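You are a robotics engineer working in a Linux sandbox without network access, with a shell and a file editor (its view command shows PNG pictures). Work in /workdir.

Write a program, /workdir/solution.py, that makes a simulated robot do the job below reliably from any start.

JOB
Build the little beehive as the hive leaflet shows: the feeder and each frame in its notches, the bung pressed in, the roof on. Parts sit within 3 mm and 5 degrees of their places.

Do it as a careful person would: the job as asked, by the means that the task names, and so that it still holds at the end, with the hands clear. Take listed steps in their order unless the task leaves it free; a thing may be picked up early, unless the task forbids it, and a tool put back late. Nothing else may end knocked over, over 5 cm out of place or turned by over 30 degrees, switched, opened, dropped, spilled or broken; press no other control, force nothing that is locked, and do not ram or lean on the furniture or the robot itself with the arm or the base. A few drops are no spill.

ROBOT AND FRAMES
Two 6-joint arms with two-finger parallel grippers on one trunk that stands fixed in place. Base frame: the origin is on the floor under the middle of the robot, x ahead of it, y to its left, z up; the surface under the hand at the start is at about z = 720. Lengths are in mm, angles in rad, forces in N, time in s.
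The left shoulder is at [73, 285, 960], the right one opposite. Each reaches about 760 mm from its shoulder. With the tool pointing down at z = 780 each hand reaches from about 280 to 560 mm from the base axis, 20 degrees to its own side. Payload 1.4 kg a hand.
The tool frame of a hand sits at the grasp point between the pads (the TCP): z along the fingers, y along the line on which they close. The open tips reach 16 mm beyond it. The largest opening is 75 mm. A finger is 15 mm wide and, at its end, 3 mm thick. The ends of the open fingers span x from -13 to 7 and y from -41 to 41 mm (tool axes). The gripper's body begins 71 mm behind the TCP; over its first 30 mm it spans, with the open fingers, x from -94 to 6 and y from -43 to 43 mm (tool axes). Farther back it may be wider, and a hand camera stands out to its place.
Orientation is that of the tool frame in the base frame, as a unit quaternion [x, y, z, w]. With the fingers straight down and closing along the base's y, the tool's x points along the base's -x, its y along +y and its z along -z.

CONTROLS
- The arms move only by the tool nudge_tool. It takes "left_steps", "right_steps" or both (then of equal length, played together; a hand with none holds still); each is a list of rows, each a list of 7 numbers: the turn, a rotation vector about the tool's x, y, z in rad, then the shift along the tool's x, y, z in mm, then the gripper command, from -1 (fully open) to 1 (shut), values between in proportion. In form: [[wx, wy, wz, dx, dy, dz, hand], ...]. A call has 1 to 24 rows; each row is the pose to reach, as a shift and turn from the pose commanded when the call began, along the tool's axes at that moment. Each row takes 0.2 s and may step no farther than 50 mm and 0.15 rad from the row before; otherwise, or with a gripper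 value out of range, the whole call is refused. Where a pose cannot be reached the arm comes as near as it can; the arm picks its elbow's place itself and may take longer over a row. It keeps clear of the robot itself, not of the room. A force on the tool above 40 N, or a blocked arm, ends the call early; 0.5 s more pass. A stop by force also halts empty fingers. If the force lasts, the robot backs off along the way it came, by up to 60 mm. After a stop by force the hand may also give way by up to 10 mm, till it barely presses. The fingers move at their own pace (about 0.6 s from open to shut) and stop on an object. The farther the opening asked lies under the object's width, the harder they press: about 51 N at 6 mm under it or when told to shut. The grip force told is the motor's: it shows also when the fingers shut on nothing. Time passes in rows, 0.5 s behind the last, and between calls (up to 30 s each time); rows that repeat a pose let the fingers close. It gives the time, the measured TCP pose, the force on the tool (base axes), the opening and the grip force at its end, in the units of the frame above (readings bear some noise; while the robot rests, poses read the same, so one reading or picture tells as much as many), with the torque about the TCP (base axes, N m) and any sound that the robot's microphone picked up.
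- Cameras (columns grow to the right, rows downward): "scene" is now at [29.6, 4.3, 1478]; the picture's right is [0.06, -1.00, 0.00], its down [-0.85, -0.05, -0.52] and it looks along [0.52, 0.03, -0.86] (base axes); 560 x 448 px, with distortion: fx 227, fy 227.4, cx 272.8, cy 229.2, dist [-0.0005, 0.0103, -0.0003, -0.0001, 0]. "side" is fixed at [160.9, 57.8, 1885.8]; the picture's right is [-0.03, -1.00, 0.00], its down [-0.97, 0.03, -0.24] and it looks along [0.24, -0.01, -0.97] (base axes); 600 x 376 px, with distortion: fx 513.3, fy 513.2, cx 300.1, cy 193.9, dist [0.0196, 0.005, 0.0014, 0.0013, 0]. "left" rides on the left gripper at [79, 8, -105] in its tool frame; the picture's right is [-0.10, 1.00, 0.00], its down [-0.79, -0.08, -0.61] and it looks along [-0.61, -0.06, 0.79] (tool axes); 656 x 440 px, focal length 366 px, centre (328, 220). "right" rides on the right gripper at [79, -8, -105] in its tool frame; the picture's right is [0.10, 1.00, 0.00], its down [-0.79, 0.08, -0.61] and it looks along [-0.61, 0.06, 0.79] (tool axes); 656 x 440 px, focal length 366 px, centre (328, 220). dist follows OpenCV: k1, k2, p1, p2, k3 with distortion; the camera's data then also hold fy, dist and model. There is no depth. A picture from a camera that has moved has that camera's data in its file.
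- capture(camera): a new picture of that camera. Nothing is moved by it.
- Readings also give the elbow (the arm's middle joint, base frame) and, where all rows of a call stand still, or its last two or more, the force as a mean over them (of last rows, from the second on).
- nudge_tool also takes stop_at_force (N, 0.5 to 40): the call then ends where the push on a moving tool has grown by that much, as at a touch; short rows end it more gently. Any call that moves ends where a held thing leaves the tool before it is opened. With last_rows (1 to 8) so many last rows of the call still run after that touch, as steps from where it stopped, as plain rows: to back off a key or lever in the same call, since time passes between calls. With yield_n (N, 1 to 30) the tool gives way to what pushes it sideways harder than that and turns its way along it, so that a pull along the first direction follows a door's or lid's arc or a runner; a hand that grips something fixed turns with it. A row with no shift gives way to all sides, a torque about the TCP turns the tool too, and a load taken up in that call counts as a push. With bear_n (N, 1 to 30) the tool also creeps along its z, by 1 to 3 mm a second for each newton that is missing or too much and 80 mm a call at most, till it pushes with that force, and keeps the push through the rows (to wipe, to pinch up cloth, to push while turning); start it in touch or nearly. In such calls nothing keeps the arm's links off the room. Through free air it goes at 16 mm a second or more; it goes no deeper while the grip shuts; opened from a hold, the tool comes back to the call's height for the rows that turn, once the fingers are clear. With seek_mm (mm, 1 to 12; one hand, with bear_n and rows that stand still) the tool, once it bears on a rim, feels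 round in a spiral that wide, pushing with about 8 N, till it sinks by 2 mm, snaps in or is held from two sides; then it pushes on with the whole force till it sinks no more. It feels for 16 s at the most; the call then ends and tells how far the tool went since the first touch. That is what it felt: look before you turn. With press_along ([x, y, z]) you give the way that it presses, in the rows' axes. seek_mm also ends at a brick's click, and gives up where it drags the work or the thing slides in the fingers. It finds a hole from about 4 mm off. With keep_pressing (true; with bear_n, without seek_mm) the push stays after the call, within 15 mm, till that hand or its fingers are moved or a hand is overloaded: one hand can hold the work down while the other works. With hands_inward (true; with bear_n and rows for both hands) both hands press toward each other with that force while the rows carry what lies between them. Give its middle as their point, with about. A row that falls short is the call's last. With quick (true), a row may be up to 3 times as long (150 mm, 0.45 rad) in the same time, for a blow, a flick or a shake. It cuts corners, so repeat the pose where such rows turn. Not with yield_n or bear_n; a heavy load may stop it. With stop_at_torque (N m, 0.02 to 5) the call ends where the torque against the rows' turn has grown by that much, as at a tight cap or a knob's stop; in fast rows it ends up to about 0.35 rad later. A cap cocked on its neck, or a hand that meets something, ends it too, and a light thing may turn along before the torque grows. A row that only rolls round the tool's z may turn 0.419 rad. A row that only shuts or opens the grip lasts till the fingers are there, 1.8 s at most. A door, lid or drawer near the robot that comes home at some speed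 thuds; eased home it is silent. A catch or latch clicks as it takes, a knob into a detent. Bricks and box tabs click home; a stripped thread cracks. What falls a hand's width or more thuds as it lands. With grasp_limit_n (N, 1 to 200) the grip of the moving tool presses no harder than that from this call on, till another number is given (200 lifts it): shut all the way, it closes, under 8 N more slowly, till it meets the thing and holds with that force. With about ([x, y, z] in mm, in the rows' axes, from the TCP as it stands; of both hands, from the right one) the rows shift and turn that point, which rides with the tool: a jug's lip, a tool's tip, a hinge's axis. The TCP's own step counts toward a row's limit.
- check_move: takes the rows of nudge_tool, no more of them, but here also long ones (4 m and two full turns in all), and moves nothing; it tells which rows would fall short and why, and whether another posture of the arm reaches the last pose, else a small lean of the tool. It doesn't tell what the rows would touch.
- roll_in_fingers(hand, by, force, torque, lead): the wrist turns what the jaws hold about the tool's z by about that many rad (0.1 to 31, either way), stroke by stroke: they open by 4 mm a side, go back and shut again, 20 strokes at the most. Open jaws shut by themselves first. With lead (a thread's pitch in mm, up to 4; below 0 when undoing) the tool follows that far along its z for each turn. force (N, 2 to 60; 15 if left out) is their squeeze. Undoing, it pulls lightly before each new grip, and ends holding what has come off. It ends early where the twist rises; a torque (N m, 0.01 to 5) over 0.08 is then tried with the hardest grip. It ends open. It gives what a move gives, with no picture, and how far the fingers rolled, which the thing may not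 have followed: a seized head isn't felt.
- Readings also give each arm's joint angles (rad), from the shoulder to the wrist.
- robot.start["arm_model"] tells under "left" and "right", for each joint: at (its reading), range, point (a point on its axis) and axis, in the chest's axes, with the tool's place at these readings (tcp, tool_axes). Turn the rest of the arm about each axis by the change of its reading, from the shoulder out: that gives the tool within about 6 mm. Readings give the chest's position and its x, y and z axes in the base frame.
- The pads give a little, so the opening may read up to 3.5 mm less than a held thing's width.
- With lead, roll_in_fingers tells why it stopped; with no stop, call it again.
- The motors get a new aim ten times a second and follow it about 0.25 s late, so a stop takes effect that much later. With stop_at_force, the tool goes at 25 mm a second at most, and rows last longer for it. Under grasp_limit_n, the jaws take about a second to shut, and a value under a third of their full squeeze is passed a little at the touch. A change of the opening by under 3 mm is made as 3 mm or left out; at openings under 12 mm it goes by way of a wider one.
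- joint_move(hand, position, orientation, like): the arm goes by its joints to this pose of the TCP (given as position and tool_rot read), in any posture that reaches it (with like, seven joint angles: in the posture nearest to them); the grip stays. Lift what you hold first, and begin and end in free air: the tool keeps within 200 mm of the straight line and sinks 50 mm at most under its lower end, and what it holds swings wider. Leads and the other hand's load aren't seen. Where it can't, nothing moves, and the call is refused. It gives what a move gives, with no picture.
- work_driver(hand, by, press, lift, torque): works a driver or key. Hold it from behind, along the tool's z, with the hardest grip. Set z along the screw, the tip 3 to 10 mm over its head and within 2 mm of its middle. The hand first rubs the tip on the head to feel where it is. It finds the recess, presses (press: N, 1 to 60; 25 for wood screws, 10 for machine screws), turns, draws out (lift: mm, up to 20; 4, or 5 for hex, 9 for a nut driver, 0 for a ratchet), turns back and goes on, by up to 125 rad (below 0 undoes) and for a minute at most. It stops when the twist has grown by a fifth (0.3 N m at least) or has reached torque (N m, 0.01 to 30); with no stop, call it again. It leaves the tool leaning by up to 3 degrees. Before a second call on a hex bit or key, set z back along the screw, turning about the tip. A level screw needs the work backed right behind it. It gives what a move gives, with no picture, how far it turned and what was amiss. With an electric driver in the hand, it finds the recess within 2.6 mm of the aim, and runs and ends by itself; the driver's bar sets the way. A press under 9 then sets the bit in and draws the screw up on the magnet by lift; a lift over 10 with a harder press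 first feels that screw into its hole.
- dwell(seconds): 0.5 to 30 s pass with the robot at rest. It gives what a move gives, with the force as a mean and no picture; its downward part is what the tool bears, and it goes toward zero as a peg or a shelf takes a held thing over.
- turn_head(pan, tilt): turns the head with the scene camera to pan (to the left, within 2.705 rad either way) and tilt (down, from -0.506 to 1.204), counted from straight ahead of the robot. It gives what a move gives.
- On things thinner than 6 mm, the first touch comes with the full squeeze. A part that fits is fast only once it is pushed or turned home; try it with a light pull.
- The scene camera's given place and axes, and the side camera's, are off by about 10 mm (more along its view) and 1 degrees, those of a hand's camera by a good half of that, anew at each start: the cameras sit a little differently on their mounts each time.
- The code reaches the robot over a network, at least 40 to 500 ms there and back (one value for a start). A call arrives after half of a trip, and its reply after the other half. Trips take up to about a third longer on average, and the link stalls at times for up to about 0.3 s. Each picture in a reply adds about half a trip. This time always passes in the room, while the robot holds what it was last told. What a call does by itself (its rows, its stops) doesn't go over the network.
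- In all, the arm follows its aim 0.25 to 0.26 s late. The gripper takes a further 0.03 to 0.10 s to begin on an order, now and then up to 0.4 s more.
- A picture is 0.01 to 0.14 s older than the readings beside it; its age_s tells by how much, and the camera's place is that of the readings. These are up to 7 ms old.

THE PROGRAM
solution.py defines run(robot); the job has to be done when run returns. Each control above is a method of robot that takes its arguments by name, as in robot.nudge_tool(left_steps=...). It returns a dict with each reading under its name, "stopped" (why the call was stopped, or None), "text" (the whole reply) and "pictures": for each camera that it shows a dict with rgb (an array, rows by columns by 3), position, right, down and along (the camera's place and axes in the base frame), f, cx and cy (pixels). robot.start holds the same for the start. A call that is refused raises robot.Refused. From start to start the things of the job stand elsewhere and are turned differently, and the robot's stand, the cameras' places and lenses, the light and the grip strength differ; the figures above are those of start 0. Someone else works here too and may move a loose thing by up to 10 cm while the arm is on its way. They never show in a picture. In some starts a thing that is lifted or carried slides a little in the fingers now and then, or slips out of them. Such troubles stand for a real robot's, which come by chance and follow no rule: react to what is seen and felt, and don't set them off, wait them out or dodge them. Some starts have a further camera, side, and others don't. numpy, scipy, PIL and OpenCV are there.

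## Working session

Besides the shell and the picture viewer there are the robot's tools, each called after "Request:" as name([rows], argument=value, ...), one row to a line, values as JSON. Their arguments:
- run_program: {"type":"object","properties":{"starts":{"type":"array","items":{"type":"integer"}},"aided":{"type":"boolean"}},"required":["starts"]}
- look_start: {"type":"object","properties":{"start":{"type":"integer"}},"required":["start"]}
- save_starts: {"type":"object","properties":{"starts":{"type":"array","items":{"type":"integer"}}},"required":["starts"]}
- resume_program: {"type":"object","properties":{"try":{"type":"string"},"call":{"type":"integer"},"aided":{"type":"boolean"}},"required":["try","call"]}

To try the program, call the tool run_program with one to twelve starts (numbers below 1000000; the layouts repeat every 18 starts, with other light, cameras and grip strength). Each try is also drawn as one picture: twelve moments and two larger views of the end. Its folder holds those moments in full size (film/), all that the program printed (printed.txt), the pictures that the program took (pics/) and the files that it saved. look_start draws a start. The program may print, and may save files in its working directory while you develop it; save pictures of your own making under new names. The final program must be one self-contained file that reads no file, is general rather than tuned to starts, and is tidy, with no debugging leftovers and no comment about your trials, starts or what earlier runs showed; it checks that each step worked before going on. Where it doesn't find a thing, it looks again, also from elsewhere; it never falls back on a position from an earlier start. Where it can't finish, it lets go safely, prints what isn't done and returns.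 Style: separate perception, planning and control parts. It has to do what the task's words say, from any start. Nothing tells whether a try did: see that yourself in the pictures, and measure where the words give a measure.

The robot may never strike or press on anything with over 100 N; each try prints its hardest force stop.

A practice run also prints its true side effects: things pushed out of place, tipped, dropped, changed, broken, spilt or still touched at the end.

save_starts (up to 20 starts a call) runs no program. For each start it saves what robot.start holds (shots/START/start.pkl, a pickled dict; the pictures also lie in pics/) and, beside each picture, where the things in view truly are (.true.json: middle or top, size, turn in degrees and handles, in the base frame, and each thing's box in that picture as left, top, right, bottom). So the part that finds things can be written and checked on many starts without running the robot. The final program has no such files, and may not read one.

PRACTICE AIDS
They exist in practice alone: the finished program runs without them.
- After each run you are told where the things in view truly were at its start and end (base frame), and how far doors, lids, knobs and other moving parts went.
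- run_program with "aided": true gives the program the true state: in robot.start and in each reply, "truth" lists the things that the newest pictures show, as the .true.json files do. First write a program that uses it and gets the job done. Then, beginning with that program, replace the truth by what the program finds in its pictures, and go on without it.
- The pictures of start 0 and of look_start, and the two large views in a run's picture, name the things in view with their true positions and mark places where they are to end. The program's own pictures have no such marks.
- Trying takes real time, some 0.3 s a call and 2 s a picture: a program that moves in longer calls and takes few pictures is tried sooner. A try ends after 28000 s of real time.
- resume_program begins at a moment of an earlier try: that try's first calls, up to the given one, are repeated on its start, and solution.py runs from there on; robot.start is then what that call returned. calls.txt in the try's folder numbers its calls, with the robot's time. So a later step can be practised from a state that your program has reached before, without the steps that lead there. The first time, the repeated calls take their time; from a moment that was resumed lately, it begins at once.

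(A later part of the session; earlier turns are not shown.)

```bash
cd /workdir && ls && wc -l src/* && cat build.sh && cat src/a_geometry.py src/b_arm.py
```

```text
__pycache__
build.sh
crop.py
dev.py
dev2.py
dev_id.py
dev_k.py
dev_rec.py
dev_seed.py
dev_survey.py
fitdim.py
kin0.py
lib.py
lib0.py
lib1.py
m1.py
m2.py
m3.py
m4.py
m5.py
m_box.py
m_floor.py
m_rack.py
m_rest.py
mock.py
mont.py
pics
reach.py
runs
shots
show.py
solution.py
src
start0
sub.py
t1.py
t2.py
t3.py
t4.py
t5.py
t6.py
t7.py
t8.py
t9.py
tools_m.py
tr.py
truth.py
v
   211 src/a_geometry.py
   126 src/b_arm.py
   214 src/c_parts.py
   198 src/d_match.py
   200 src/e_world.py
   240 src/f_search.py
   134 src/g_space.py
   193 src/h_moves.py
    77 src/i_views.py
   132 src/j_arms.py
    69 src/k_eyes.py
   153 src/l_scout.py
   168 src/m_hands.py
    64 src/n_job.py
  2179 total
#!/bin/bash
# build.sh [dev files...] : solution.py from src/ plus development tails
cd /workdir; { first=1; for f in src/*.py "$@"; do [ $first = 1 ] || printf '\n\n'; first=0; cat $f; done; } > solution.py; python -m py_compile solution.py && wc -l solution.py
import copy
import functools
import itertools

import cv2
import numpy as np
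from scipy.sparse.csgraph import dijkstra
from scipy.spatial import ConvexHull
from scipy.spatial.transform import Rotation

# ======================================================================================
# Geometry: poses are 4 x 4 matrices in mm, bodies are unions of convex solids
# ======================================================================================

UP = np.array([0.0, 0.0, 1.0])


def pose(position=(0, 0, 0), rotation=None):
    T = np.eye(4)
    T[:3, 3] = position
    if rotation is not None:
        T[:3, :3] = rotation
    return T


def turn(axis, degrees):
    return pose(rotation=Rotation.from_euler(axis, degrees, degrees=True).as_matrix())


def shift(x=0.0, y=0.0, z=0.0):
    return pose((x, y, z))


def inverse(T):
    out = np.zeros_like(T)
    out[..., :3, :3] = np.swapaxes(T[..., :3, :3], -1, -2)
    out[..., :3, 3] = -np.einsum("...ji,...j->...i", T[..., :3, :3], T[..., :3, 3])
    out[..., 3, 3] = 1
    return out


def apply(T, points):
    return points @ np.swapaxes(T[..., :3, :3], -1, -2) + (T[:3, 3] if T.ndim == 2 else T[..., None, :3, 3])


def from_twist(v):
    """Pose from a shift (mm) and a rotation vector (rad)."""
    return pose(v[:3], cv2.Rodrigues(np.array(v[3:6], float))[0])


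def to_twist(T):
    return np.r_[T[:3, 3], Rotation.from_matrix(T[:3, :3]).as_rotvec()]


def skew(v):
    return np.array([[0, -v[2], v[1]], [v[2], 0, -v[0]], [-v[1], v[0], 0]])


def adjoint(T):
    """Maps a small twist in T's own axes to the axes that T is given in."""
    R = T[:3, :3]
    return np.block([[R, skew(T[:3, 3]) @ R], [np.zeros((3, 3)), R]])


def unit(v):
    return v / (np.linalg.norm(v, axis=-1, keepdims=True) + 1e-12)


def yaw_of(T):
    return np.degrees(np.arctan2(T[1, 0] - T[0, 1], T[0, 0] + T[1, 1]))


def tilt_of(T):
    return np.degrees(np.arccos(np.clip(T[2, 2], -1, 1)))


def gap(A, B):
    """Distance (mm) and angle (degrees) between two poses."""
    v = to_twist(inverse(A) @ B)
    return np.linalg.norm(v[:3]), np.degrees(np.linalg.norm(v[3:]))


def blend(A, B, share):
    return A @ from_twist(to_twist(inverse(A) @ B) * share)


class Solid:
    """A convex solid. Its material tells which flush joints show as edges."""

    def __init__(self, corners, material="wood", smooth=False):
        hull = ConvexHull(np.array(corners, float))
        self.corners = hull.points[hull.vertices]
        self.material, self.smooth = material, smooth
        _, first = np.unique(hull.equations.round(4) + 0.0, axis=0, return_index=True)
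        self.planes = hull.equations[first]
        self.edges = []
        for a, (face, others) in enumerate(zip(hull.simplices, hull.neighbors)):
            for k, b in enumerate(others):
                normals = hull.equations[[a, b], :3]
                if a < b and normals[0] @ normals[1] < 0.9999:
                    self.edges.append((*hull.points[np.delete(face, k)], *normals))

    def depth(self, points):
        """Below zero inside; outside it is a lower bound of the distance."""
        return (points @ self.planes[:, :3].T + self.planes[:, 3]).max(-1)


def block(x, y, z, material="wood"):
    return Solid(list(itertools.product(x, y, z)), material)


def loft(*levels, material="wood"):
    """Hull of rectangles, each given as (x range, y range, z)."""
    return Solid([(a, b, z) for x, y, z in levels for a in x for b in y], material)


def lathe(*levels, material="wood", centre=(0, 0), sides=24):
    """Hull of circles, each given as (radius, z)."""
    angles = np.arange(sides) * 2 * np.pi / sides
    ring = np.c_[np.cos(angles), np.sin(angles)]
    return Solid([(*(centre + r * c), z) for r, z in levels for c in ring], material, smooth=True)


def moved(solids, T):
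    return [Solid(apply(T, s.corners), s.material, s.smooth) for s in solids]


def span(a, b, side=1):
    return sorted((a * side, b * side))


class Body:
    """A union of convex solids, with points sampled along its visible edges."""

    def __init__(self, solids, spacing=4.0, lines=()):
        self.solids, self.spacing = solids, spacing
        self.corners = np.vstack([s.corners for s in solids])
        self.low, self.high = self.corners.min(0), self.corners.max(0)
        self.middle = (self.low + self.high) / 2
        self.radius = np.linalg.norm(self.high - self.middle)
        most = max(len(s.planes) for s in solids)
        self.planes = np.stack([np.resize(s.planes, (most, 4)) for s in solids], 1)
        bounds = np.array([(s.corners.min(0), s.corners.max(0)) for s in solids])
        self.box_middles, self.box_halves = bounds.mean(1), (bounds[:, 1] - bounds[:, 0]) / 2
        self.lines = lines
        if spacing:
            self._sample_edges(spacing, lines)

    def _sample_edges(self, spacing, lines):
        rows = []
        edges = [(*e, s.smooth) for s in self.solids for e in s.edges] + [(*l, False) for l in lines]
        for number, (a, b, n1, n2, smooth) in enumerate(edges):
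            a, b = np.array(a, float), np.array(b, float)
            length = np.linalg.norm(b - a)
            count = max(1, round(length / spacing))
            outline_only = smooth and np.dot(n1, n2) > 0.9
            if length > 1.5:
                for t in (np.arange(count) + 0.5) / count:
                    rows.append([*(a + t * (b - a)), *unit(b - a), *n1, *n2, outline_only, number,
                                 number >= len(edges) - len(lines)])
        rows = np.array(rows, float)
        rows = rows[np.sort(np.unique(rows[:, :3].round(1), axis=0, return_index=True)[1])]
        points, along, n1 = rows[:, :3], rows[:, 3:6], rows[:, 6:9]
        angles = (np.arange(24) + 0.5) * np.pi / 12
        ring = points[:, None] + 0.2 * (np.cos(angles)[:, None] * n1[:, None]
                                        + np.sin(angles)[:, None] * np.cross(along, n1)[:, None])
        inside = np.array([s.depth(ring) < 0 for s in self.solids])
        filled = inside.any(0).sum(1)
        materials = sum(inside[[s.material == m for s in self.solids]].any((0, 2)).astype(int)
                        for m in {s.material for s in self.solids})
        keep = (filled < 24) & ((filled != 12) | (materials > 1) | (rows[:, 12] > 0)) | (rows[:, 14] > 0)
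        rows = rows[keep]
        self.points, self.along = rows[:, :3], rows[:, 3:6]
        self.normals = rows[:, 6:12].reshape(-1, 2, 3)
        self.outline_only, self.edge = rows[:, 12] > 0, rows[:, 13].astype(int)

    def keep_edges(self, keep):
        for name in ("points", "along", "normals", "outline_only", "edge"):
            setattr(self, name, getattr(self, name)[keep])

    def distance(self, points, limit):
        """Distance of points from the solids' bounding boxes (below zero inside), no more than limit."""
        out = np.array(np.broadcast_to(limit, len(points)), float)
        near = np.flatnonzero((np.abs(points - self.middle) - (self.high - self.middle)).max(1) < out)
        over = np.abs(points[near, None] - self.box_middles) - self.box_halves
        outside = np.sqrt((np.maximum(over, 0) ** 2).sum(2)) + np.minimum(over.max(2), 0)
        out[near] = np.minimum(out[near], outside.min(1))
        return out

    def hides(self, points, eye, grow=-0.05, start=0.4):
        """Which of the points the body hides from the eye (all in the body's axes)."""
        rays = eye - points
        length = np.linalg.norm(rays, axis=1)
        rays = rays / length[:, None]
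        hidden = np.zeros(len(points), bool)
        with np.errstate(divide="ignore", invalid="ignore"):
            t = (np.array([self.low - grow, self.high + grow])[:, None] - points) / rays
        near = np.maximum(t.min(0).max(1), start) < np.minimum(t.max(0).min(1), length)
        height = self.planes[..., :3] @ points[near].T + self.planes[..., 3:] - grow
        rate = self.planes[..., :3] @ rays[near].T
        t = -height / np.where(np.abs(rate) < 1e-9, 1e-9, rate)
        enter = np.where(rate <= -1e-9, t, start).max(0)
        leave = np.where(rate > -1e-9, t, np.inf).min(0)
        hidden[near] = (np.maximum(enter, start) < np.minimum(leave, length[near])).any(0)
        return hidden

    def visible(self, eye):
        """Indices of the edge points seen from the eye, given in the body's axes."""
        facing = np.einsum("nkj,nj->nk", self.normals, eye - self.points) > 0
        index = np.flatnonzero(~self.outline_only | (facing[:, 0] != facing[:, 1]))
        return index[~self.hides(self.points[index], eye)]
# ======================================================================================
# The robot: kinematics and shape
# ======================================================================================

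SIDE = {"left": 1, "right": -1}
OTHER = {"left": "right", "right": "left"}
DOWN = pose(rotation=np.diag([-1.0, 1.0, -1.0]))
OPEN_WIDTH = 75.0
JOINT_LOW = np.array([-1.9, -1.536, 0.44, -1.536, -1.42, -2.059])
JOINT_HIGH = np.array([1.9, 2.059, 3.054, 1.536, 1.42, 2.059])
JOINT_AXES = (2, 1, 1, 1, 0, 2)
UPPER_ARM, FOREARM, WRIST = 264.0, np.array([-60.0, 0.0, 245.0]), 74.0
TCP_OFFSET = np.array([44.0, 0.0, 166.3])
CAMERA_MOUNT = {"left": from_twist(np.r_[79.1, 7.6, -105.0, np.radians([-28.43, -31.35, 91.74])]),
                "right": from_twist(np.r_[79.0, -8.0, -104.3, np.radians([-30.58, -27.72, 81.09])])}


def shoulder(hand):
    return shift(60, 300 * SIDE[hand], 960)


def hinge(axis, angle):
    T = np.zeros(np.shape(angle) + (4, 4))
    i, j = (axis + 1) % 3, (axis + 2) % 3
    T[..., axis, axis] = T[..., 3, 3] = 1
    T[..., i, i] = T[..., j, j] = np.cos(angle)
    T[..., j, i] = np.sin(angle)
    T[..., i, j] = -np.sin(angle)
    return T


LINK_STEPS = (pose(), shift(x=20), shift(z=UPPER_ARM), pose(FOREARM) @ turn("y", 180), shift(z=-WRIST), pose())


def link_poses(base, q):
    """Poses of the six links and of the tool, for any number of postures."""
    poses = [base]
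    for k, (step, axis) in enumerate(zip(LINK_STEPS, JOINT_AXES)):
        poses.append(poses[-1] @ step @ hinge(axis, q[..., k]))
    return np.stack(poses[1:] + [poses[-1] @ DOWN @ pose(TCP_OFFSET)], -3)


def joint_angles(base, tool):
    """Elbow-up postures for tool poses; a pose out of reach gets a straight elbow, which is out of range."""
    wrist = inverse(base) @ tool @ pose(-TCP_OFFSET) @ DOWN
    x, y, z = (wrist[..., k, 3] for k in range(3))
    heading = np.arctan2(y, x)
    M = hinge(2, -heading) @ wrist
    pitch = np.arctan2(M[..., 0, 2], M[..., 2, 2])
    out, up = np.hypot(x, y) - 20 + WRIST * np.sin(pitch), z + WRIST * np.cos(pitch)
    reach, forearm = np.hypot(out, up), np.linalg.norm(FOREARM)
    bend = np.arccos(np.clip((reach ** 2 - UPPER_ARM ** 2 - forearm ** 2) / (2 * UPPER_ARM * forearm), -1, 1))
    lean = np.arctan2(out, up) - np.arctan2(forearm * np.sin(bend), UPPER_ARM + forearm * np.cos(bend))
    elbow = bend + np.arctan2(-FOREARM[0], FOREARM[2])
    return np.stack([heading, lean, elbow, pitch - lean - elbow + np.pi, np.arcsin(np.clip(-M[..., 1, 2], -1, 1)),
                     np.arctan2(M[..., 1, 0], M[..., 1, 1])], -1)


def joint_margin(q):
    return np.minimum(q - JOINT_LOW, JOINT_HIGH - q).min(-1)


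def gravity_torques(poses, load=0.0, load_at=(0, 0, 0)):
    """Torques (N m) that the weight of the links and of a load (kg, in tool axes) puts on the joints."""
    links = np.array([1, 2, 3, 4, 6, 6])
    centres = np.array([(0, 0, 132), FOREARM / 2, (0, 0, -37), (0, 0, 0), (-35, 0, -100), load_at], float)
    weights = 9.81e-3 * np.array([1.3, 1.0, 0.45, 0.4, 0.6, load]) * (links >= np.arange(6)[:, None])
    levers = weights @ apply(poses[links], centres[:, None])[:, 0] - weights.sum(1)[:, None] * poses[:6, :3, 3]
    axes = poses[np.arange(6), :3, JOINT_AXES]
    return levers[:, 0] * axes[:, 1] - levers[:, 1] * axes[:, 0]


# A finger's sections from tip to root: z, back and front in x, thickness.
FINGER = np.array([(15.8, -5.4, 5.3, 2.74), (3.2, -16.9, 5.9, 4.47), (-13.0, -27.6, 6.7, 6.7), (-53.8, -54.7, 8.4, 21.9)])
FINGER_LEVELS = (15.8, 11, 6, 1, -5, -13, -21, -30, -42, -53.8)
# Rounded bars of the arm: link (6 is the tool), the two ends, radius.
ARM_BARS = ((1, (0, 0, 150), (0, 0, 264), 46), (2, (0, 0, 0), (-60, 0, 60), 46), (2, (-60, 0, 60), (-60, 0, 245), 42),
            (3, (0, 0, 0), (0, 0, -74), 42), (3, (0, 0, -74), (70, 0, -74), 36),
            (6, (-44, 0, -115), (-44, 0, -190), 33), (6, (-83, 0, -100), (-83, 0, -105), 17),
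            (6, (-16, 0, -128), (75, 0, -128), 11), (6, (85, -8, -122), (85, 8, -122), 19))


def finger_section(z):
    return [np.interp(-z, -FINGER[:, 0], FINGER[:, k]) for k in (1, 2, 3)]


def finger_solids(width, levels):
    sections = [(z, *finger_section(z)) for z in levels]
    return [loft(*[((back, front), span(width / 2, width / 2 + thick, side), z) for z, back, front, thick in pair])
            for side in (1, -1) for pair in zip(sections, sections[1:])]


@functools.lru_cache(maxsize=None)
def finger_outline(width):
    """The fingers as their own camera sees them."""
    body = Body(finger_solids(width, FINGER[:, 0]), 1.5)
    x, y, z = body.points.T
    joint = np.isclose(z[:, None], FINGER[1:, 0]).any(1)
    body.keep_edges((z > -50) & ~joint & ~((np.abs(y) < width / 2 + 0.01) & (x > 3) & (z < 15.7)))
    body.outline_only[:] = True
    return body


@functools.lru_cache(maxsize=None)
def gripper_body(width):
    roots = [block((-98, 8), span(width / 2, width / 2 + 23, side), (-70, -54)) for side in (1, -1)]
    return Body(finger_solids(width, FINGER_LEVELS) + roots + [block((-98, 8), (-43, 43), (-95, -62))], 0)


LINK_BODIES = [(link, Body([block(*np.c_[np.minimum(a, b) - 0.9 * r, np.maximum(a, b) + 0.9 * r])], 0))
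               for link, a, b, r in ARM_BARS]


@functools.lru_cache(maxsize=None)
def arm_balls(width):
    """Balls that fill an arm: rows of link, centre and radius."""
    balls = [(link, *centre, r) for link, a, b, r in ARM_BARS
             for centre in np.linspace(a, b, 2 + int(np.linalg.norm(np.subtract(a, b)) / r))]
    balls += [(6, x, y, -80, 17) for x in np.linspace(-85, -5, 5) for y in (-30, 0, 30)]
    for side in (1, -1):
        balls += [(6, x, side * (width / 2 + 11), -64, 13) for x in np.linspace(-88, -2, 7)]
        for z in FINGER_LEVELS:
            back, front, thick = finger_section(z)
            balls += [(6, x, side * (width / 2 + y), z, 0) for y in (0, thick)
                      for x in np.linspace(back, front, 2 + int((front - back) / 13))]
    return np.array(balls)
```

```bash
cd /workdir && cat src/c_parts.py src/e_world.py
```

```text
# ======================================================================================
# The parts: shapes, ways to grip them, ways they can lie. Axes: x away from the robot,
# y along the hive to the left, z up, as the part sits in the finished hive.
# ======================================================================================

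TABLE, BOARD = 720.0, 730.0
NOTCHES = 85.0 - 34 * np.arange(6)
DECK, LEDGE, BOX_HEIGHT, RACK_LEDGE = 30.0, 92.0, 105.0, 76.0
CROWN_THICKNESS, CROWN_HEIGHT, HOLE = 8.0, 26.0, (0.0, -82.0)
PLUG_LENGTH, ROOF_DEPTH = 9.7, 38.0
X, Y = np.array([1.0, 0.0, 0.0]), np.array([0.0, 1.0, 0.0])
BOTH = (1, -1)
HALF_TURN = (pose(), turn("z", 180))


class Grasp:
    """A tool pose in the part's axes, with the part's width there, the opening to come with, and how far
    before it the fingers may first meet the part."""

    def __init__(self, T, width, opening, cost, depth=20.0):
        self.T, self.width, self.opening, self.cost, self.depth = T, width, opening, cost, depth


def pinches(tip, across, down, width, pitches, shifts=(0,), room=8.0, cost=0.0, shift_cost=0.02, depth=20.0):
    """Grasps that close along `across`, with the fingertips as far `down` as the point `tip`."""
    grasps = []
    for sign, pitch, offset in itertools.product(BOTH, pitches, shifts):
        upright = pose(tip, np.c_[np.cross(sign * across, down), sign * across, down])
        s, c = np.sin(np.radians(pitch)), np.cos(np.radians(pitch))
        lowest = max(z * c + x * s for z, back, front, _ in FINGER[:2] for x in (back, front))
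        T = upright @ shift(offset + 8 * s, 0, -lowest) @ turn("y", -pitch)
        grasps.append(Grasp(T, width, min(OPEN_WIDTH, width + 2 * room),
                            cost + (pitch / 60) ** 2 + shift_cost * abs(offset), depth))
    return grasps


class Part:
    def __init__(self, solids, mass=0.0, grasps=(), rests=(pose(),), alike=(pose(),), spacing=4.0, lines=(),
                 wobble=3.0, lookalikes=()):
        self.body = Body(solids, spacing, lines)
        self.mass, self.grasps, self.alike, self.wobble = mass, list(grasps), alike, wobble
        self.lookalikes = lookalikes
        self.rests = [shift(z=-apply(T, self.body.corners)[:, 2].min()) @ T for T in rests]
        skin, self.patches = [], []
        for solid, middle, half in zip(solids, self.body.box_middles, self.body.box_halves):
            grid = np.array(list(itertools.product(*[np.linspace(-1, 1, 2 + int(h / 10)) for h in half])))
            skin.append(middle + half * grid[np.abs(grid).max(1) == 1])
            for axis, side, a, b in itertools.product(range(3), BOTH, (-0.6, 0, 0.6), (-0.5, 0.5)):
                if solid.material in COLOURS and np.prod(half) / half[axis] > 100:
                    point = middle + half * np.roll([side, a, b], axis) + 0.2 * side * np.eye(3)[axis]
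                    self.patches.append((point, solid.material))
        skin = np.vstack(skin)
        self.skin = skin[np.unique((skin / 7).round(), axis=0, return_index=True)[1]]


COLOURS = ("paint", "metal", "comb")


def tooth(x, y, z, material):
    """One of the bevelled teeth between two notches."""
    return loft((x, (y - 7.25, y + 7.25), z), (x, (y - 7.25, y + 7.25), z + 4.8), (x, (y - 4.4, y + 4.4), z + 9.1),
                material=material)


def make_floor():
    def rim(x, y, top_x, top_y):
        return loft((x, y, DECK), (x, y, 33.6), (top_x, top_y, 38))

    long = (-123.1, 123.1)
    solids = [block((-77.6, 77.6), (-130.5, 130.5), (20.5, DECK)), rim((67.5, 77.5), long, (70.2, 77.5), long),
              block((-115.7, -77.7), (-59.6, 59.6), (18.8, 28.5), "landing")]
    for s in BOTH:
        solids += [rim((-77.5, 77.5), span(123.1, 133, s), (-77.5, 77.5), span(125.8, 133, s)),
                   rim((-77.5, -67.5), span(49.9, 123.1, s), (-77.5, -70.2), span(49.9, 123.1, s)),
                   block((-76.9, 76.9), span(83.6, 113.5, s), (0, 20.5))]
    return Part(solids, wobble=0.1, lookalikes=HALF_TURN[1:])


def make_box():
    inner, top = (-108.3, 108.3), BOX_HEIGHT
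    solids = [block((52.6, 66.5), inner, (0, LEDGE), "paint"), block((-66.5, -52.6), inner, (12, LEDGE), "paint"),
              block((-66.8, -66.5), (-96, -66), (46.5, 76.5), "paper")]
    grasps = []
    for s in BOTH:
        post, plate = span(34.2, 43.2, s), span(27.2, 43.2, s)
        solids += [block((-66.5, 66.5), span(108.3, 122, s), (0, top), "paint"),
                   block(span(60.6, 66.5, s), inner, (LEDGE, top), "paint"),
                   block((-66.5, -52.6), span(25, 108.3, s), (0, 12), "paint"),
                   loft(((-72, -66.5), post, 0), ((-72, -66.5), post, 40), ((-72, -66.5), span(35.7, 41.7, s), 44.6),
                        material="tin"),
                   loft(((-74.5, -72), plate, 0), ((-74.5, -72), plate, 39), ((-74.5, -73.5), plate, 44.7),
                        material="tin")]
        solids += [tooth(span(52.6, 60.6, s), 34 * k, LEDGE, "tin") for k in range(-3, 4)]
        grasps += pinches((59.55 * s, 0, 60), X, -UP, 13.9, range(-24, 49, 12), (0, -15, 15), room=14,
                          shift_cost=0.04, depth=45)
        grasps += pinches((0, 115.15 * s, 60), Y, -UP, 13.7, range(0, 49, 12), room=14, cost=2.0, depth=45)
    return Part(solids, 0.35, grasps, lookalikes=HALF_TURN[1:])


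def top_bar_grasps(body_width):
    """The grasps that frames and feeder share: by the bar, by the body, and by the ends of the bar."""
    grasps = pinches((0, 0, -9), Y, -UP, 18, range(-10, 71, 10), (0, 20, -20), room=4.5)
    grasps += pinches((0, 0, -48), Y, UP, body_width, (0, 30), cost=0.5)
    for s in BOTH:
        grasps += pinches((26 * s, 0, -42), Y, -s * X, body_width, (-30, 0, 30), cost=0.5)
    return grasps


def frame_solids():
    return [block((-59.3, 59.3), (-9, 9), (0, 10.3), "bar"), block((-41.4, 41.4), (-7.9, 7.9), (-70.3, -63.2)),
            block((-41.4, 41.4), (-6, 6), (-63.2, 0), "comb"),
            *[block(span(41.4, 47.4, s), (-7.9, 7.9), (-70.3, 0)) for s in BOTH]]


def make_frame():
    grasps = top_bar_grasps(15.8)
    for s, end in itertools.product(BOTH, BOTH):
        grasps += pinches((56.5 * end, -5 * s, 5.15), UP, -s * Y, 10.3, (0,), room=6, cost=1.5)
    return Part(frame_solids(), 0.04, grasps, (pose(), turn("x", 90)), HALF_TURN, 3.0)


def make_feeder():
    solids = [block((-59.3, 59.3), (-9.1, 9.1), (0, 10.3)), block((-46.6, 46.6), (-11.6, 11.6), (-70.3, -15.5), "paint"),
              *[block(span(42, 45, s), (-7.7, 7.7), (-15.5, 0), "paint") for s in BOTH]]
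    grasps = top_bar_grasps(23.2)
    for s in BOTH:
        grasps += pinches((0, -7 * s, 5.15), UP, -s * Y, 10.3, (-15, 0, 15, 30), (0, 15, -15), room=5, cost=0.7)
    label = [((40 * s, -9.1, 10.3), (40 * s, 9.1, 10.3), UP, UP) for s in BOTH]
    part = Part(solids, 0.05, grasps, (pose(), turn("x", 90)), HALF_TURN, 3.0, label)
    part.patches += [(np.array([x, 0, 10.5]), "paint") for x in np.linspace(-32, 32, 8)]
    return part


def rack_solids():
    solids = [block((-75, 225), (-200, 110), (-10, 0), "board"), block((-67.2, 9.6), (-156.2, -150.6), (0, 20.3)),
              block((-67.2, 9.6), (-167.3, -161.3), (0, 20.3))]
    for s in BOTH:
        x = span(52.2, 62.5, s)
        solids += [block(x, (-106.5, 106.5), (65.7, RACK_LEDGE), "rail")]
        solids += [tooth(x, y, RACK_LEDGE, "wood") for y in (-101.5, -68, -34, 0, 34, 68, 101.5)]
        solids += [block(span(53.4, 62, s), span(98.6, 107, t), (0, 65.7)) for t in BOTH]
    return solids


def make_full_rack():
    solids = rack_solids()[1:]
    for y in NOTCHES[:5]:
        solids += moved(frame_solids(), shift(0, y, RACK_LEDGE))
    return Part(solids, wobble=0.2, lookalikes=[shift(0, 34) @ turn("z", 180)])


def make_slide():
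    plate = (0, 4)
    solids = [loft((plate, (-30.5, 30.5), 0), (plate, (-33, 33), 2.5), (plate, (-33, 33), 76), material="metal"),
              block((-20, 0), (-9, 9), (57, 75))]
    grasps = pinches((-2.5, 0, 66), Y, X, 18, range(-60, 61, 15), room=9)
    grasps += pinches((-2.5, 0, 66), UP, X, 18, (-30, 0, 30), room=9, cost=0.5)
    for z, cost in ((28, 0.3), (38, 0.0), (50, 0.2), (62, 0.5)):
        grasps += pinches((-6, 0, z), Y, -X, 66, range(-45, 61, 15), cost=cost)
    rests = (turn("y", -71), turn("y", -90), turn("y", 90))
    turned = [shift(2, 0, 38) @ T @ shift(-2, 0, -38) for T in (turn("x", 180), turn("y", 180), turn("z", 180))]
    return Part(solids, 0.06, grasps, rests, spacing=2.0, wobble=9.0, lookalikes=turned)


def make_crown():
    t = CROWN_THICKNESS
    solids = [block((-66.2, 66.2), (-122, 122), (0, t), "ply"),
              *[block((-65.7, 65.7), (y - 6.7, y + 6.7), (t, 25.3)) for y in (-115, 0, 115)]]
    angles = np.linspace(0, 2 * np.pi, 25)
    ring = np.c_[HOLE[0] + 13 * np.cos(angles), HOLE[1] + 13 * np.sin(angles), np.full(25, t)]
    grasps = pinches((0, 0, t + 2.5), Y, -UP, 13.4, range(-30, 61, 10), (0, 15, -15), room=12)
    return Part(solids, 0.15, grasps, lines=[(a, b, UP, UP) for a, b in zip(ring, ring[1:])], lookalikes=HALF_TURN[1:])


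def make_bung():
    solids = [lathe((16, PLUG_LENGTH), (16, 23)), lathe((10, 0), (12.5, 3), (12.5, PLUG_LENGTH))]
    turns = [turn("z", a) for a in range(0, 360, 15)]
    grasps = [grasp for T in turns[:12] for grasp in pinches((0, 0, 11.5), T[:3, 1], -UP, 32, (0, 20, 35, 48), room=7)]
    return Part(solids, 0.005, grasps, alike=turns, spacing=2.0)


def make_roof():
    solids = [block((-76.5, 76.5), (-132, 132), (39, 46), "metal"), block((-75.5, 75.5), (-131, 131), (0, 39)),
              block((-7.1, 7.1), (-39, 39), (46, 65.5))]
    grasps = pinches((0, 0, 48), X, -UP, 14.2, range(-35, 56, 5), (0, 12, -12, 22, -22), room=14, shift_cost=0.05)
    return Part(solids, 0.3, grasps, alike=HALF_TURN)


PARTS = {"floor": make_floor(), "box": make_box(), "slide": make_slide(), "feeder": make_feeder(),
         "frame": make_frame(), "crown": make_crown(), "bung": make_bung(), "roof": make_roof(),
         "rack": Part(rack_solids()), "stock": make_full_rack()}
FRAMES = [f"frame {k}" for k in range(1, 6)]


def part_of(name):
    return PARTS[name.split()[0]]


class Seat:
    """A part's place in the hive: on which part, how far above it the fit begins, and the play there."""

    def __init__(self, base, place, entry, play, watched=0.0, force=10.0):
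        self.base, self.place, self.entry, self.play = base, place, entry, play
        self.watched, self.force = watched, force


# The steps of the leaflet, in their order.
SEATS = {"box": Seat("floor", shift(z=DECK), 11, 1.3),
         "slide": Seat("box", shift(x=-71.2), 48, 1.0, watched=50),
         "feeder": Seat("box", shift(0, NOTCHES[5], LEDGE), 16, 1.0),
         **{name: Seat("box", shift(0, y, LEDGE), 16, 1.0) for name, y in zip(FRAMES, NOTCHES)},
         "crown": Seat("box", shift(z=BOX_HEIGHT), 3, 1.0),
         "bung": Seat("crown", shift(*HOLE, CROWN_THICKNESS - PLUG_LENGTH), 13, 1.0, force=20),
         "roof": Seat("box", shift(z=BOX_HEIGHT + CROWN_HEIGHT - ROOF_DEPTH), ROOF_DEPTH + 3, 1.3)}
# ======================================================================================
# Perception II: one Kalman filter over the arms' errors and the places of all parts
# ======================================================================================

SLOP = np.radians(0.12)
FLEX = np.array([0, 0.001, 0.001, 0.008, 0.018, 0.008])
STRAIN = np.diag(np.radians([0.2, 0.2, 0.2, 0.7, 1.0, 0.7]) ** 2)


def spread(mm, degrees):
    """Covariance of a twist; each of the two may be one number or three."""
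    return np.diag(np.r_[np.broadcast_to(mm, 3), np.radians(np.broadcast_to(degrees, 3))] ** 2.0)


def doubt_about(centre, mm, degrees):
    """Covariance of a part that may have shifted, and turned about a point or pose given in its own axes."""
    A = adjoint(centre if centre.ndim == 2 else pose(centre))
    return A @ spread(mm, degrees) @ A.T


ARM_ERRORS = {"offset": np.diag(np.radians([1.5, 1.5, 2, 2, 2, 2]) ** 2),
              "flex": np.diag([0, 0.002, 0.002, 0.009, 0.009, 0.012]) ** 2,
              "slop": np.eye(6) * SLOP ** 2,
              "strain": np.zeros((6, 6)),
              "base": spread(7, 0.7),
              "mount": spread(4.5, 0.7),
              "lens": np.diag([0.003, 2.5, 2.5, 0.008]) ** 2}


def chain(a, b):
    """Product of two poses, each with the Jacobian of its twist."""
    return a[0] @ b[0], adjoint(inverse(b[0])) @ a[1] + b[1]


def seen_from(a, b):
    return chain((inverse(a[0]), -adjoint(a[0]) @ a[1]), b)


class World:
    """What is believed of the arms and parts. A part's pose is kept in the axes of the hand or part that holds it."""

    def __init__(self):
        self.value, self.rows, self.P = {}, {}, np.zeros((0, 0))
        self.holder, self.reading, self.width = {}, {}, {}
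        self.load = {hand: () for hand in SIDE}
        self.surveyed = False
        for hand in SIDE:
            for key, covariance in ARM_ERRORS.items():
                usual = {"base": shoulder(hand), "mount": CAMERA_MOUNT[hand], "flex": FLEX}
                self._set((hand, key), usual.get(key, np.zeros(len(covariance))), covariance)

    def _set(self, key, value, covariance, J=None):
        """Gives a key a new value: a function of the state so far (J), plus fresh uncertainty."""
        size = len(covariance)
        J = np.zeros((size, len(self.P))) if J is None else J
        if key not in self.rows:
            self.rows[key] = slice(len(self.P), len(self.P) + size)
            self.P, J = np.pad(self.P, (0, size)), np.pad(J, ((0, 0), (0, size)))
        rows, cross = self.rows[key], J @ self.P
        self.P[rows], self.P[:, rows] = cross, cross.T
        self.P[rows, rows] = cross @ J.T + covariance
        self.value[key] = value

    def _own(self, key):
        return self.value[key], np.eye(len(self.P))[self.rows[key]]

    # ---- the arms

    def read(self, hand, tool):
        """Takes in the tool pose that the motors tell."""
        q = joint_angles(shoulder(hand), tool)
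        kept = np.exp(-np.sum((q - self.reading.get(hand, q)) ** 2) / 0.6 ** 2)
        slop, J = self._own((hand, "slop"))
        self._set((hand, "slop"), kept * slop, (1 - kept ** 2) * ARM_ERRORS["slop"], kept * J)
        self.reading[hand] = q

    def strain(self, hand, touching):
        """While a hand presses on something, its joints bend further by an unknown amount."""
        self._set((hand, "strain"), np.zeros(6), STRAIN * touching)

    def held(self, hand):
        return next((name for name, holder in self.holder.items() if holder == hand), None)

    def bear(self, hand, weight):
        """Notes how much weight (kg) bears on a hand at the middle of its part."""
        name = self.held(hand)
        self.load[hand] = (weight, apply(self.value[name], part_of(name).body.middle)) if name else ()

    def _torques(self, hand, q):
        return gravity_torques(link_poses(shoulder(hand), q), *self.load[hand])

    def bias(self, hand, q):
        """How far the true joint angles lie from those read."""
        return (self.value[hand, "offset"] + self.value[hand, "slop"] + self.value[hand, "strain"]
                + self.value[hand, "flex"] * self._torques(hand, q))

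    def links(self, hand):
        return link_poses(self.value[hand, "base"], self.posture(hand))

    def tool(self, hand):
        base, J = self._own((hand, "base"))
        links = self.links(hand)
        back = inverse(links[-1])
        J = adjoint(back @ base) @ J
        turns = np.array([adjoint(back @ link)[:, 3 + axis] for link, axis in zip(links, JOINT_AXES)]).T
        for key in ("offset", "slop", "strain"):
            J[:, self.rows[hand, key]] = turns
        J[:, self.rows[hand, "flex"]] = turns * self._torques(hand, self.reading[hand])
        return links[-1], J

    def camera(self, hand):
        return chain(self.tool(hand), self._own((hand, "mount")))

    def reading_for(self, hand, posture):
        """The joint angles that the motors will tell when the arm truly has this posture."""
        return posture - self.bias(hand, posture - self.value[hand, "offset"])

    # ---- the parts

    def frame(self, name):
        """Pose and Jacobian of a part, or of a hand's tool."""
        if name in SIDE:
            return self.tool(name)
        holder = self.holder[name]
        return chain(self.frame(holder), self._own(name)) if holder else self._own(name)

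    def pose(self, name):
        if name in SIDE:
            return self.links(name)[-1]
        return self.pose(self.holder[name]) @ self.value[name] if self.holder[name] else self.value[name]

    def posture(self, hand):
        return self.reading[hand] + self.bias(hand, self.reading[hand])

    def put(self, name, T, covariance, on=None, holder=None):
        """Believes a part to have the pose T, in the room or relative to another frame."""
        place = (T, np.zeros((6, len(self.P))))
        place = chain(self.frame(on), place) if on else place
        place = seen_from(self.frame(holder), place) if holder else place
        self._set(name, place[0], covariance, place[1])
        self.holder[name] = holder

    def hand_to(self, name, holder, covariance):
        self.put(name, pose(), covariance, on=name, holder=holder)

    def root(self, name):
        """The part at the bottom of the pile that this one belongs to."""
        holder = self.holder[name]
        return name if holder is None or holder in SIDE else self.root(holder)

    def pile(self, name):
        """A part and all that it carries."""
        return [name] + [above for other, holder in self.holder.items() if holder == name for above in self.pile(other)]

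    def doubt(self, name, covariance):
        self.P[self.rows[name], self.rows[name]] += covariance

    def forget(self, name):
        self.holder.pop(name, None)

    def relative(self, a, b):
        """Pose of b in a, and its covariance."""
        T, J = seen_from(self.frame(a), self.frame(b))
        return T, J @ self.P @ J.T

    def in_camera(self, hand, name):
        T, J = seen_from(self.camera(hand), self.frame(name))
        return T, J @ self.P @ J.T + spread(0.2, 0.05)

    # ---- measurements

    def _update(self, measure, information, pull):
        """Iterated update; measure() gives the measurement's offset from the belief, and its Jacobian."""
        prior, step = dict(self.value), np.zeros(len(self.P))
        for _ in range(3):
            offset, H = measure()
            gain = self.P @ H.T @ np.linalg.inv(np.eye(len(H)) + information @ H @ self.P @ H.T)
            step = gain @ (pull + information @ (offset + H @ step))
            for key, value in prior.items():
                change = step[self.rows[key]]
                self.value[key] = value @ from_twist(change) if value.ndim == 2 else value + change
        self.P = self.P - gain @ information @ H @ self.P
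        self.P = (self.P + self.P.T) / 2

    def take_match(self, hand, name, match, lens, noise=spread(0.15, 0.05)):
        def measure():
            T, J = seen_from(self.camera(hand), self.frame(name))
            now, lens_J = self._own((hand, "lens"))
            return np.r_[to_twist(inverse(T) @ match.T), lens - now], np.vstack([J, lens_J])

        soften = np.linalg.inv(np.eye(10) + match.information @ np.pad(noise, (0, 4)))
        self._update(measure, soften @ match.information, soften @ match.pull)

    def take_fact(self, a, b, T, covariance):
        """Learns that b has the pose T in a."""
        def measure():
            now, J = seen_from(self.frame(a), self.frame(b))
            return to_twist(inverse(now) @ T), J

        self._update(measure, np.linalg.inv(covariance), np.zeros(6))
```

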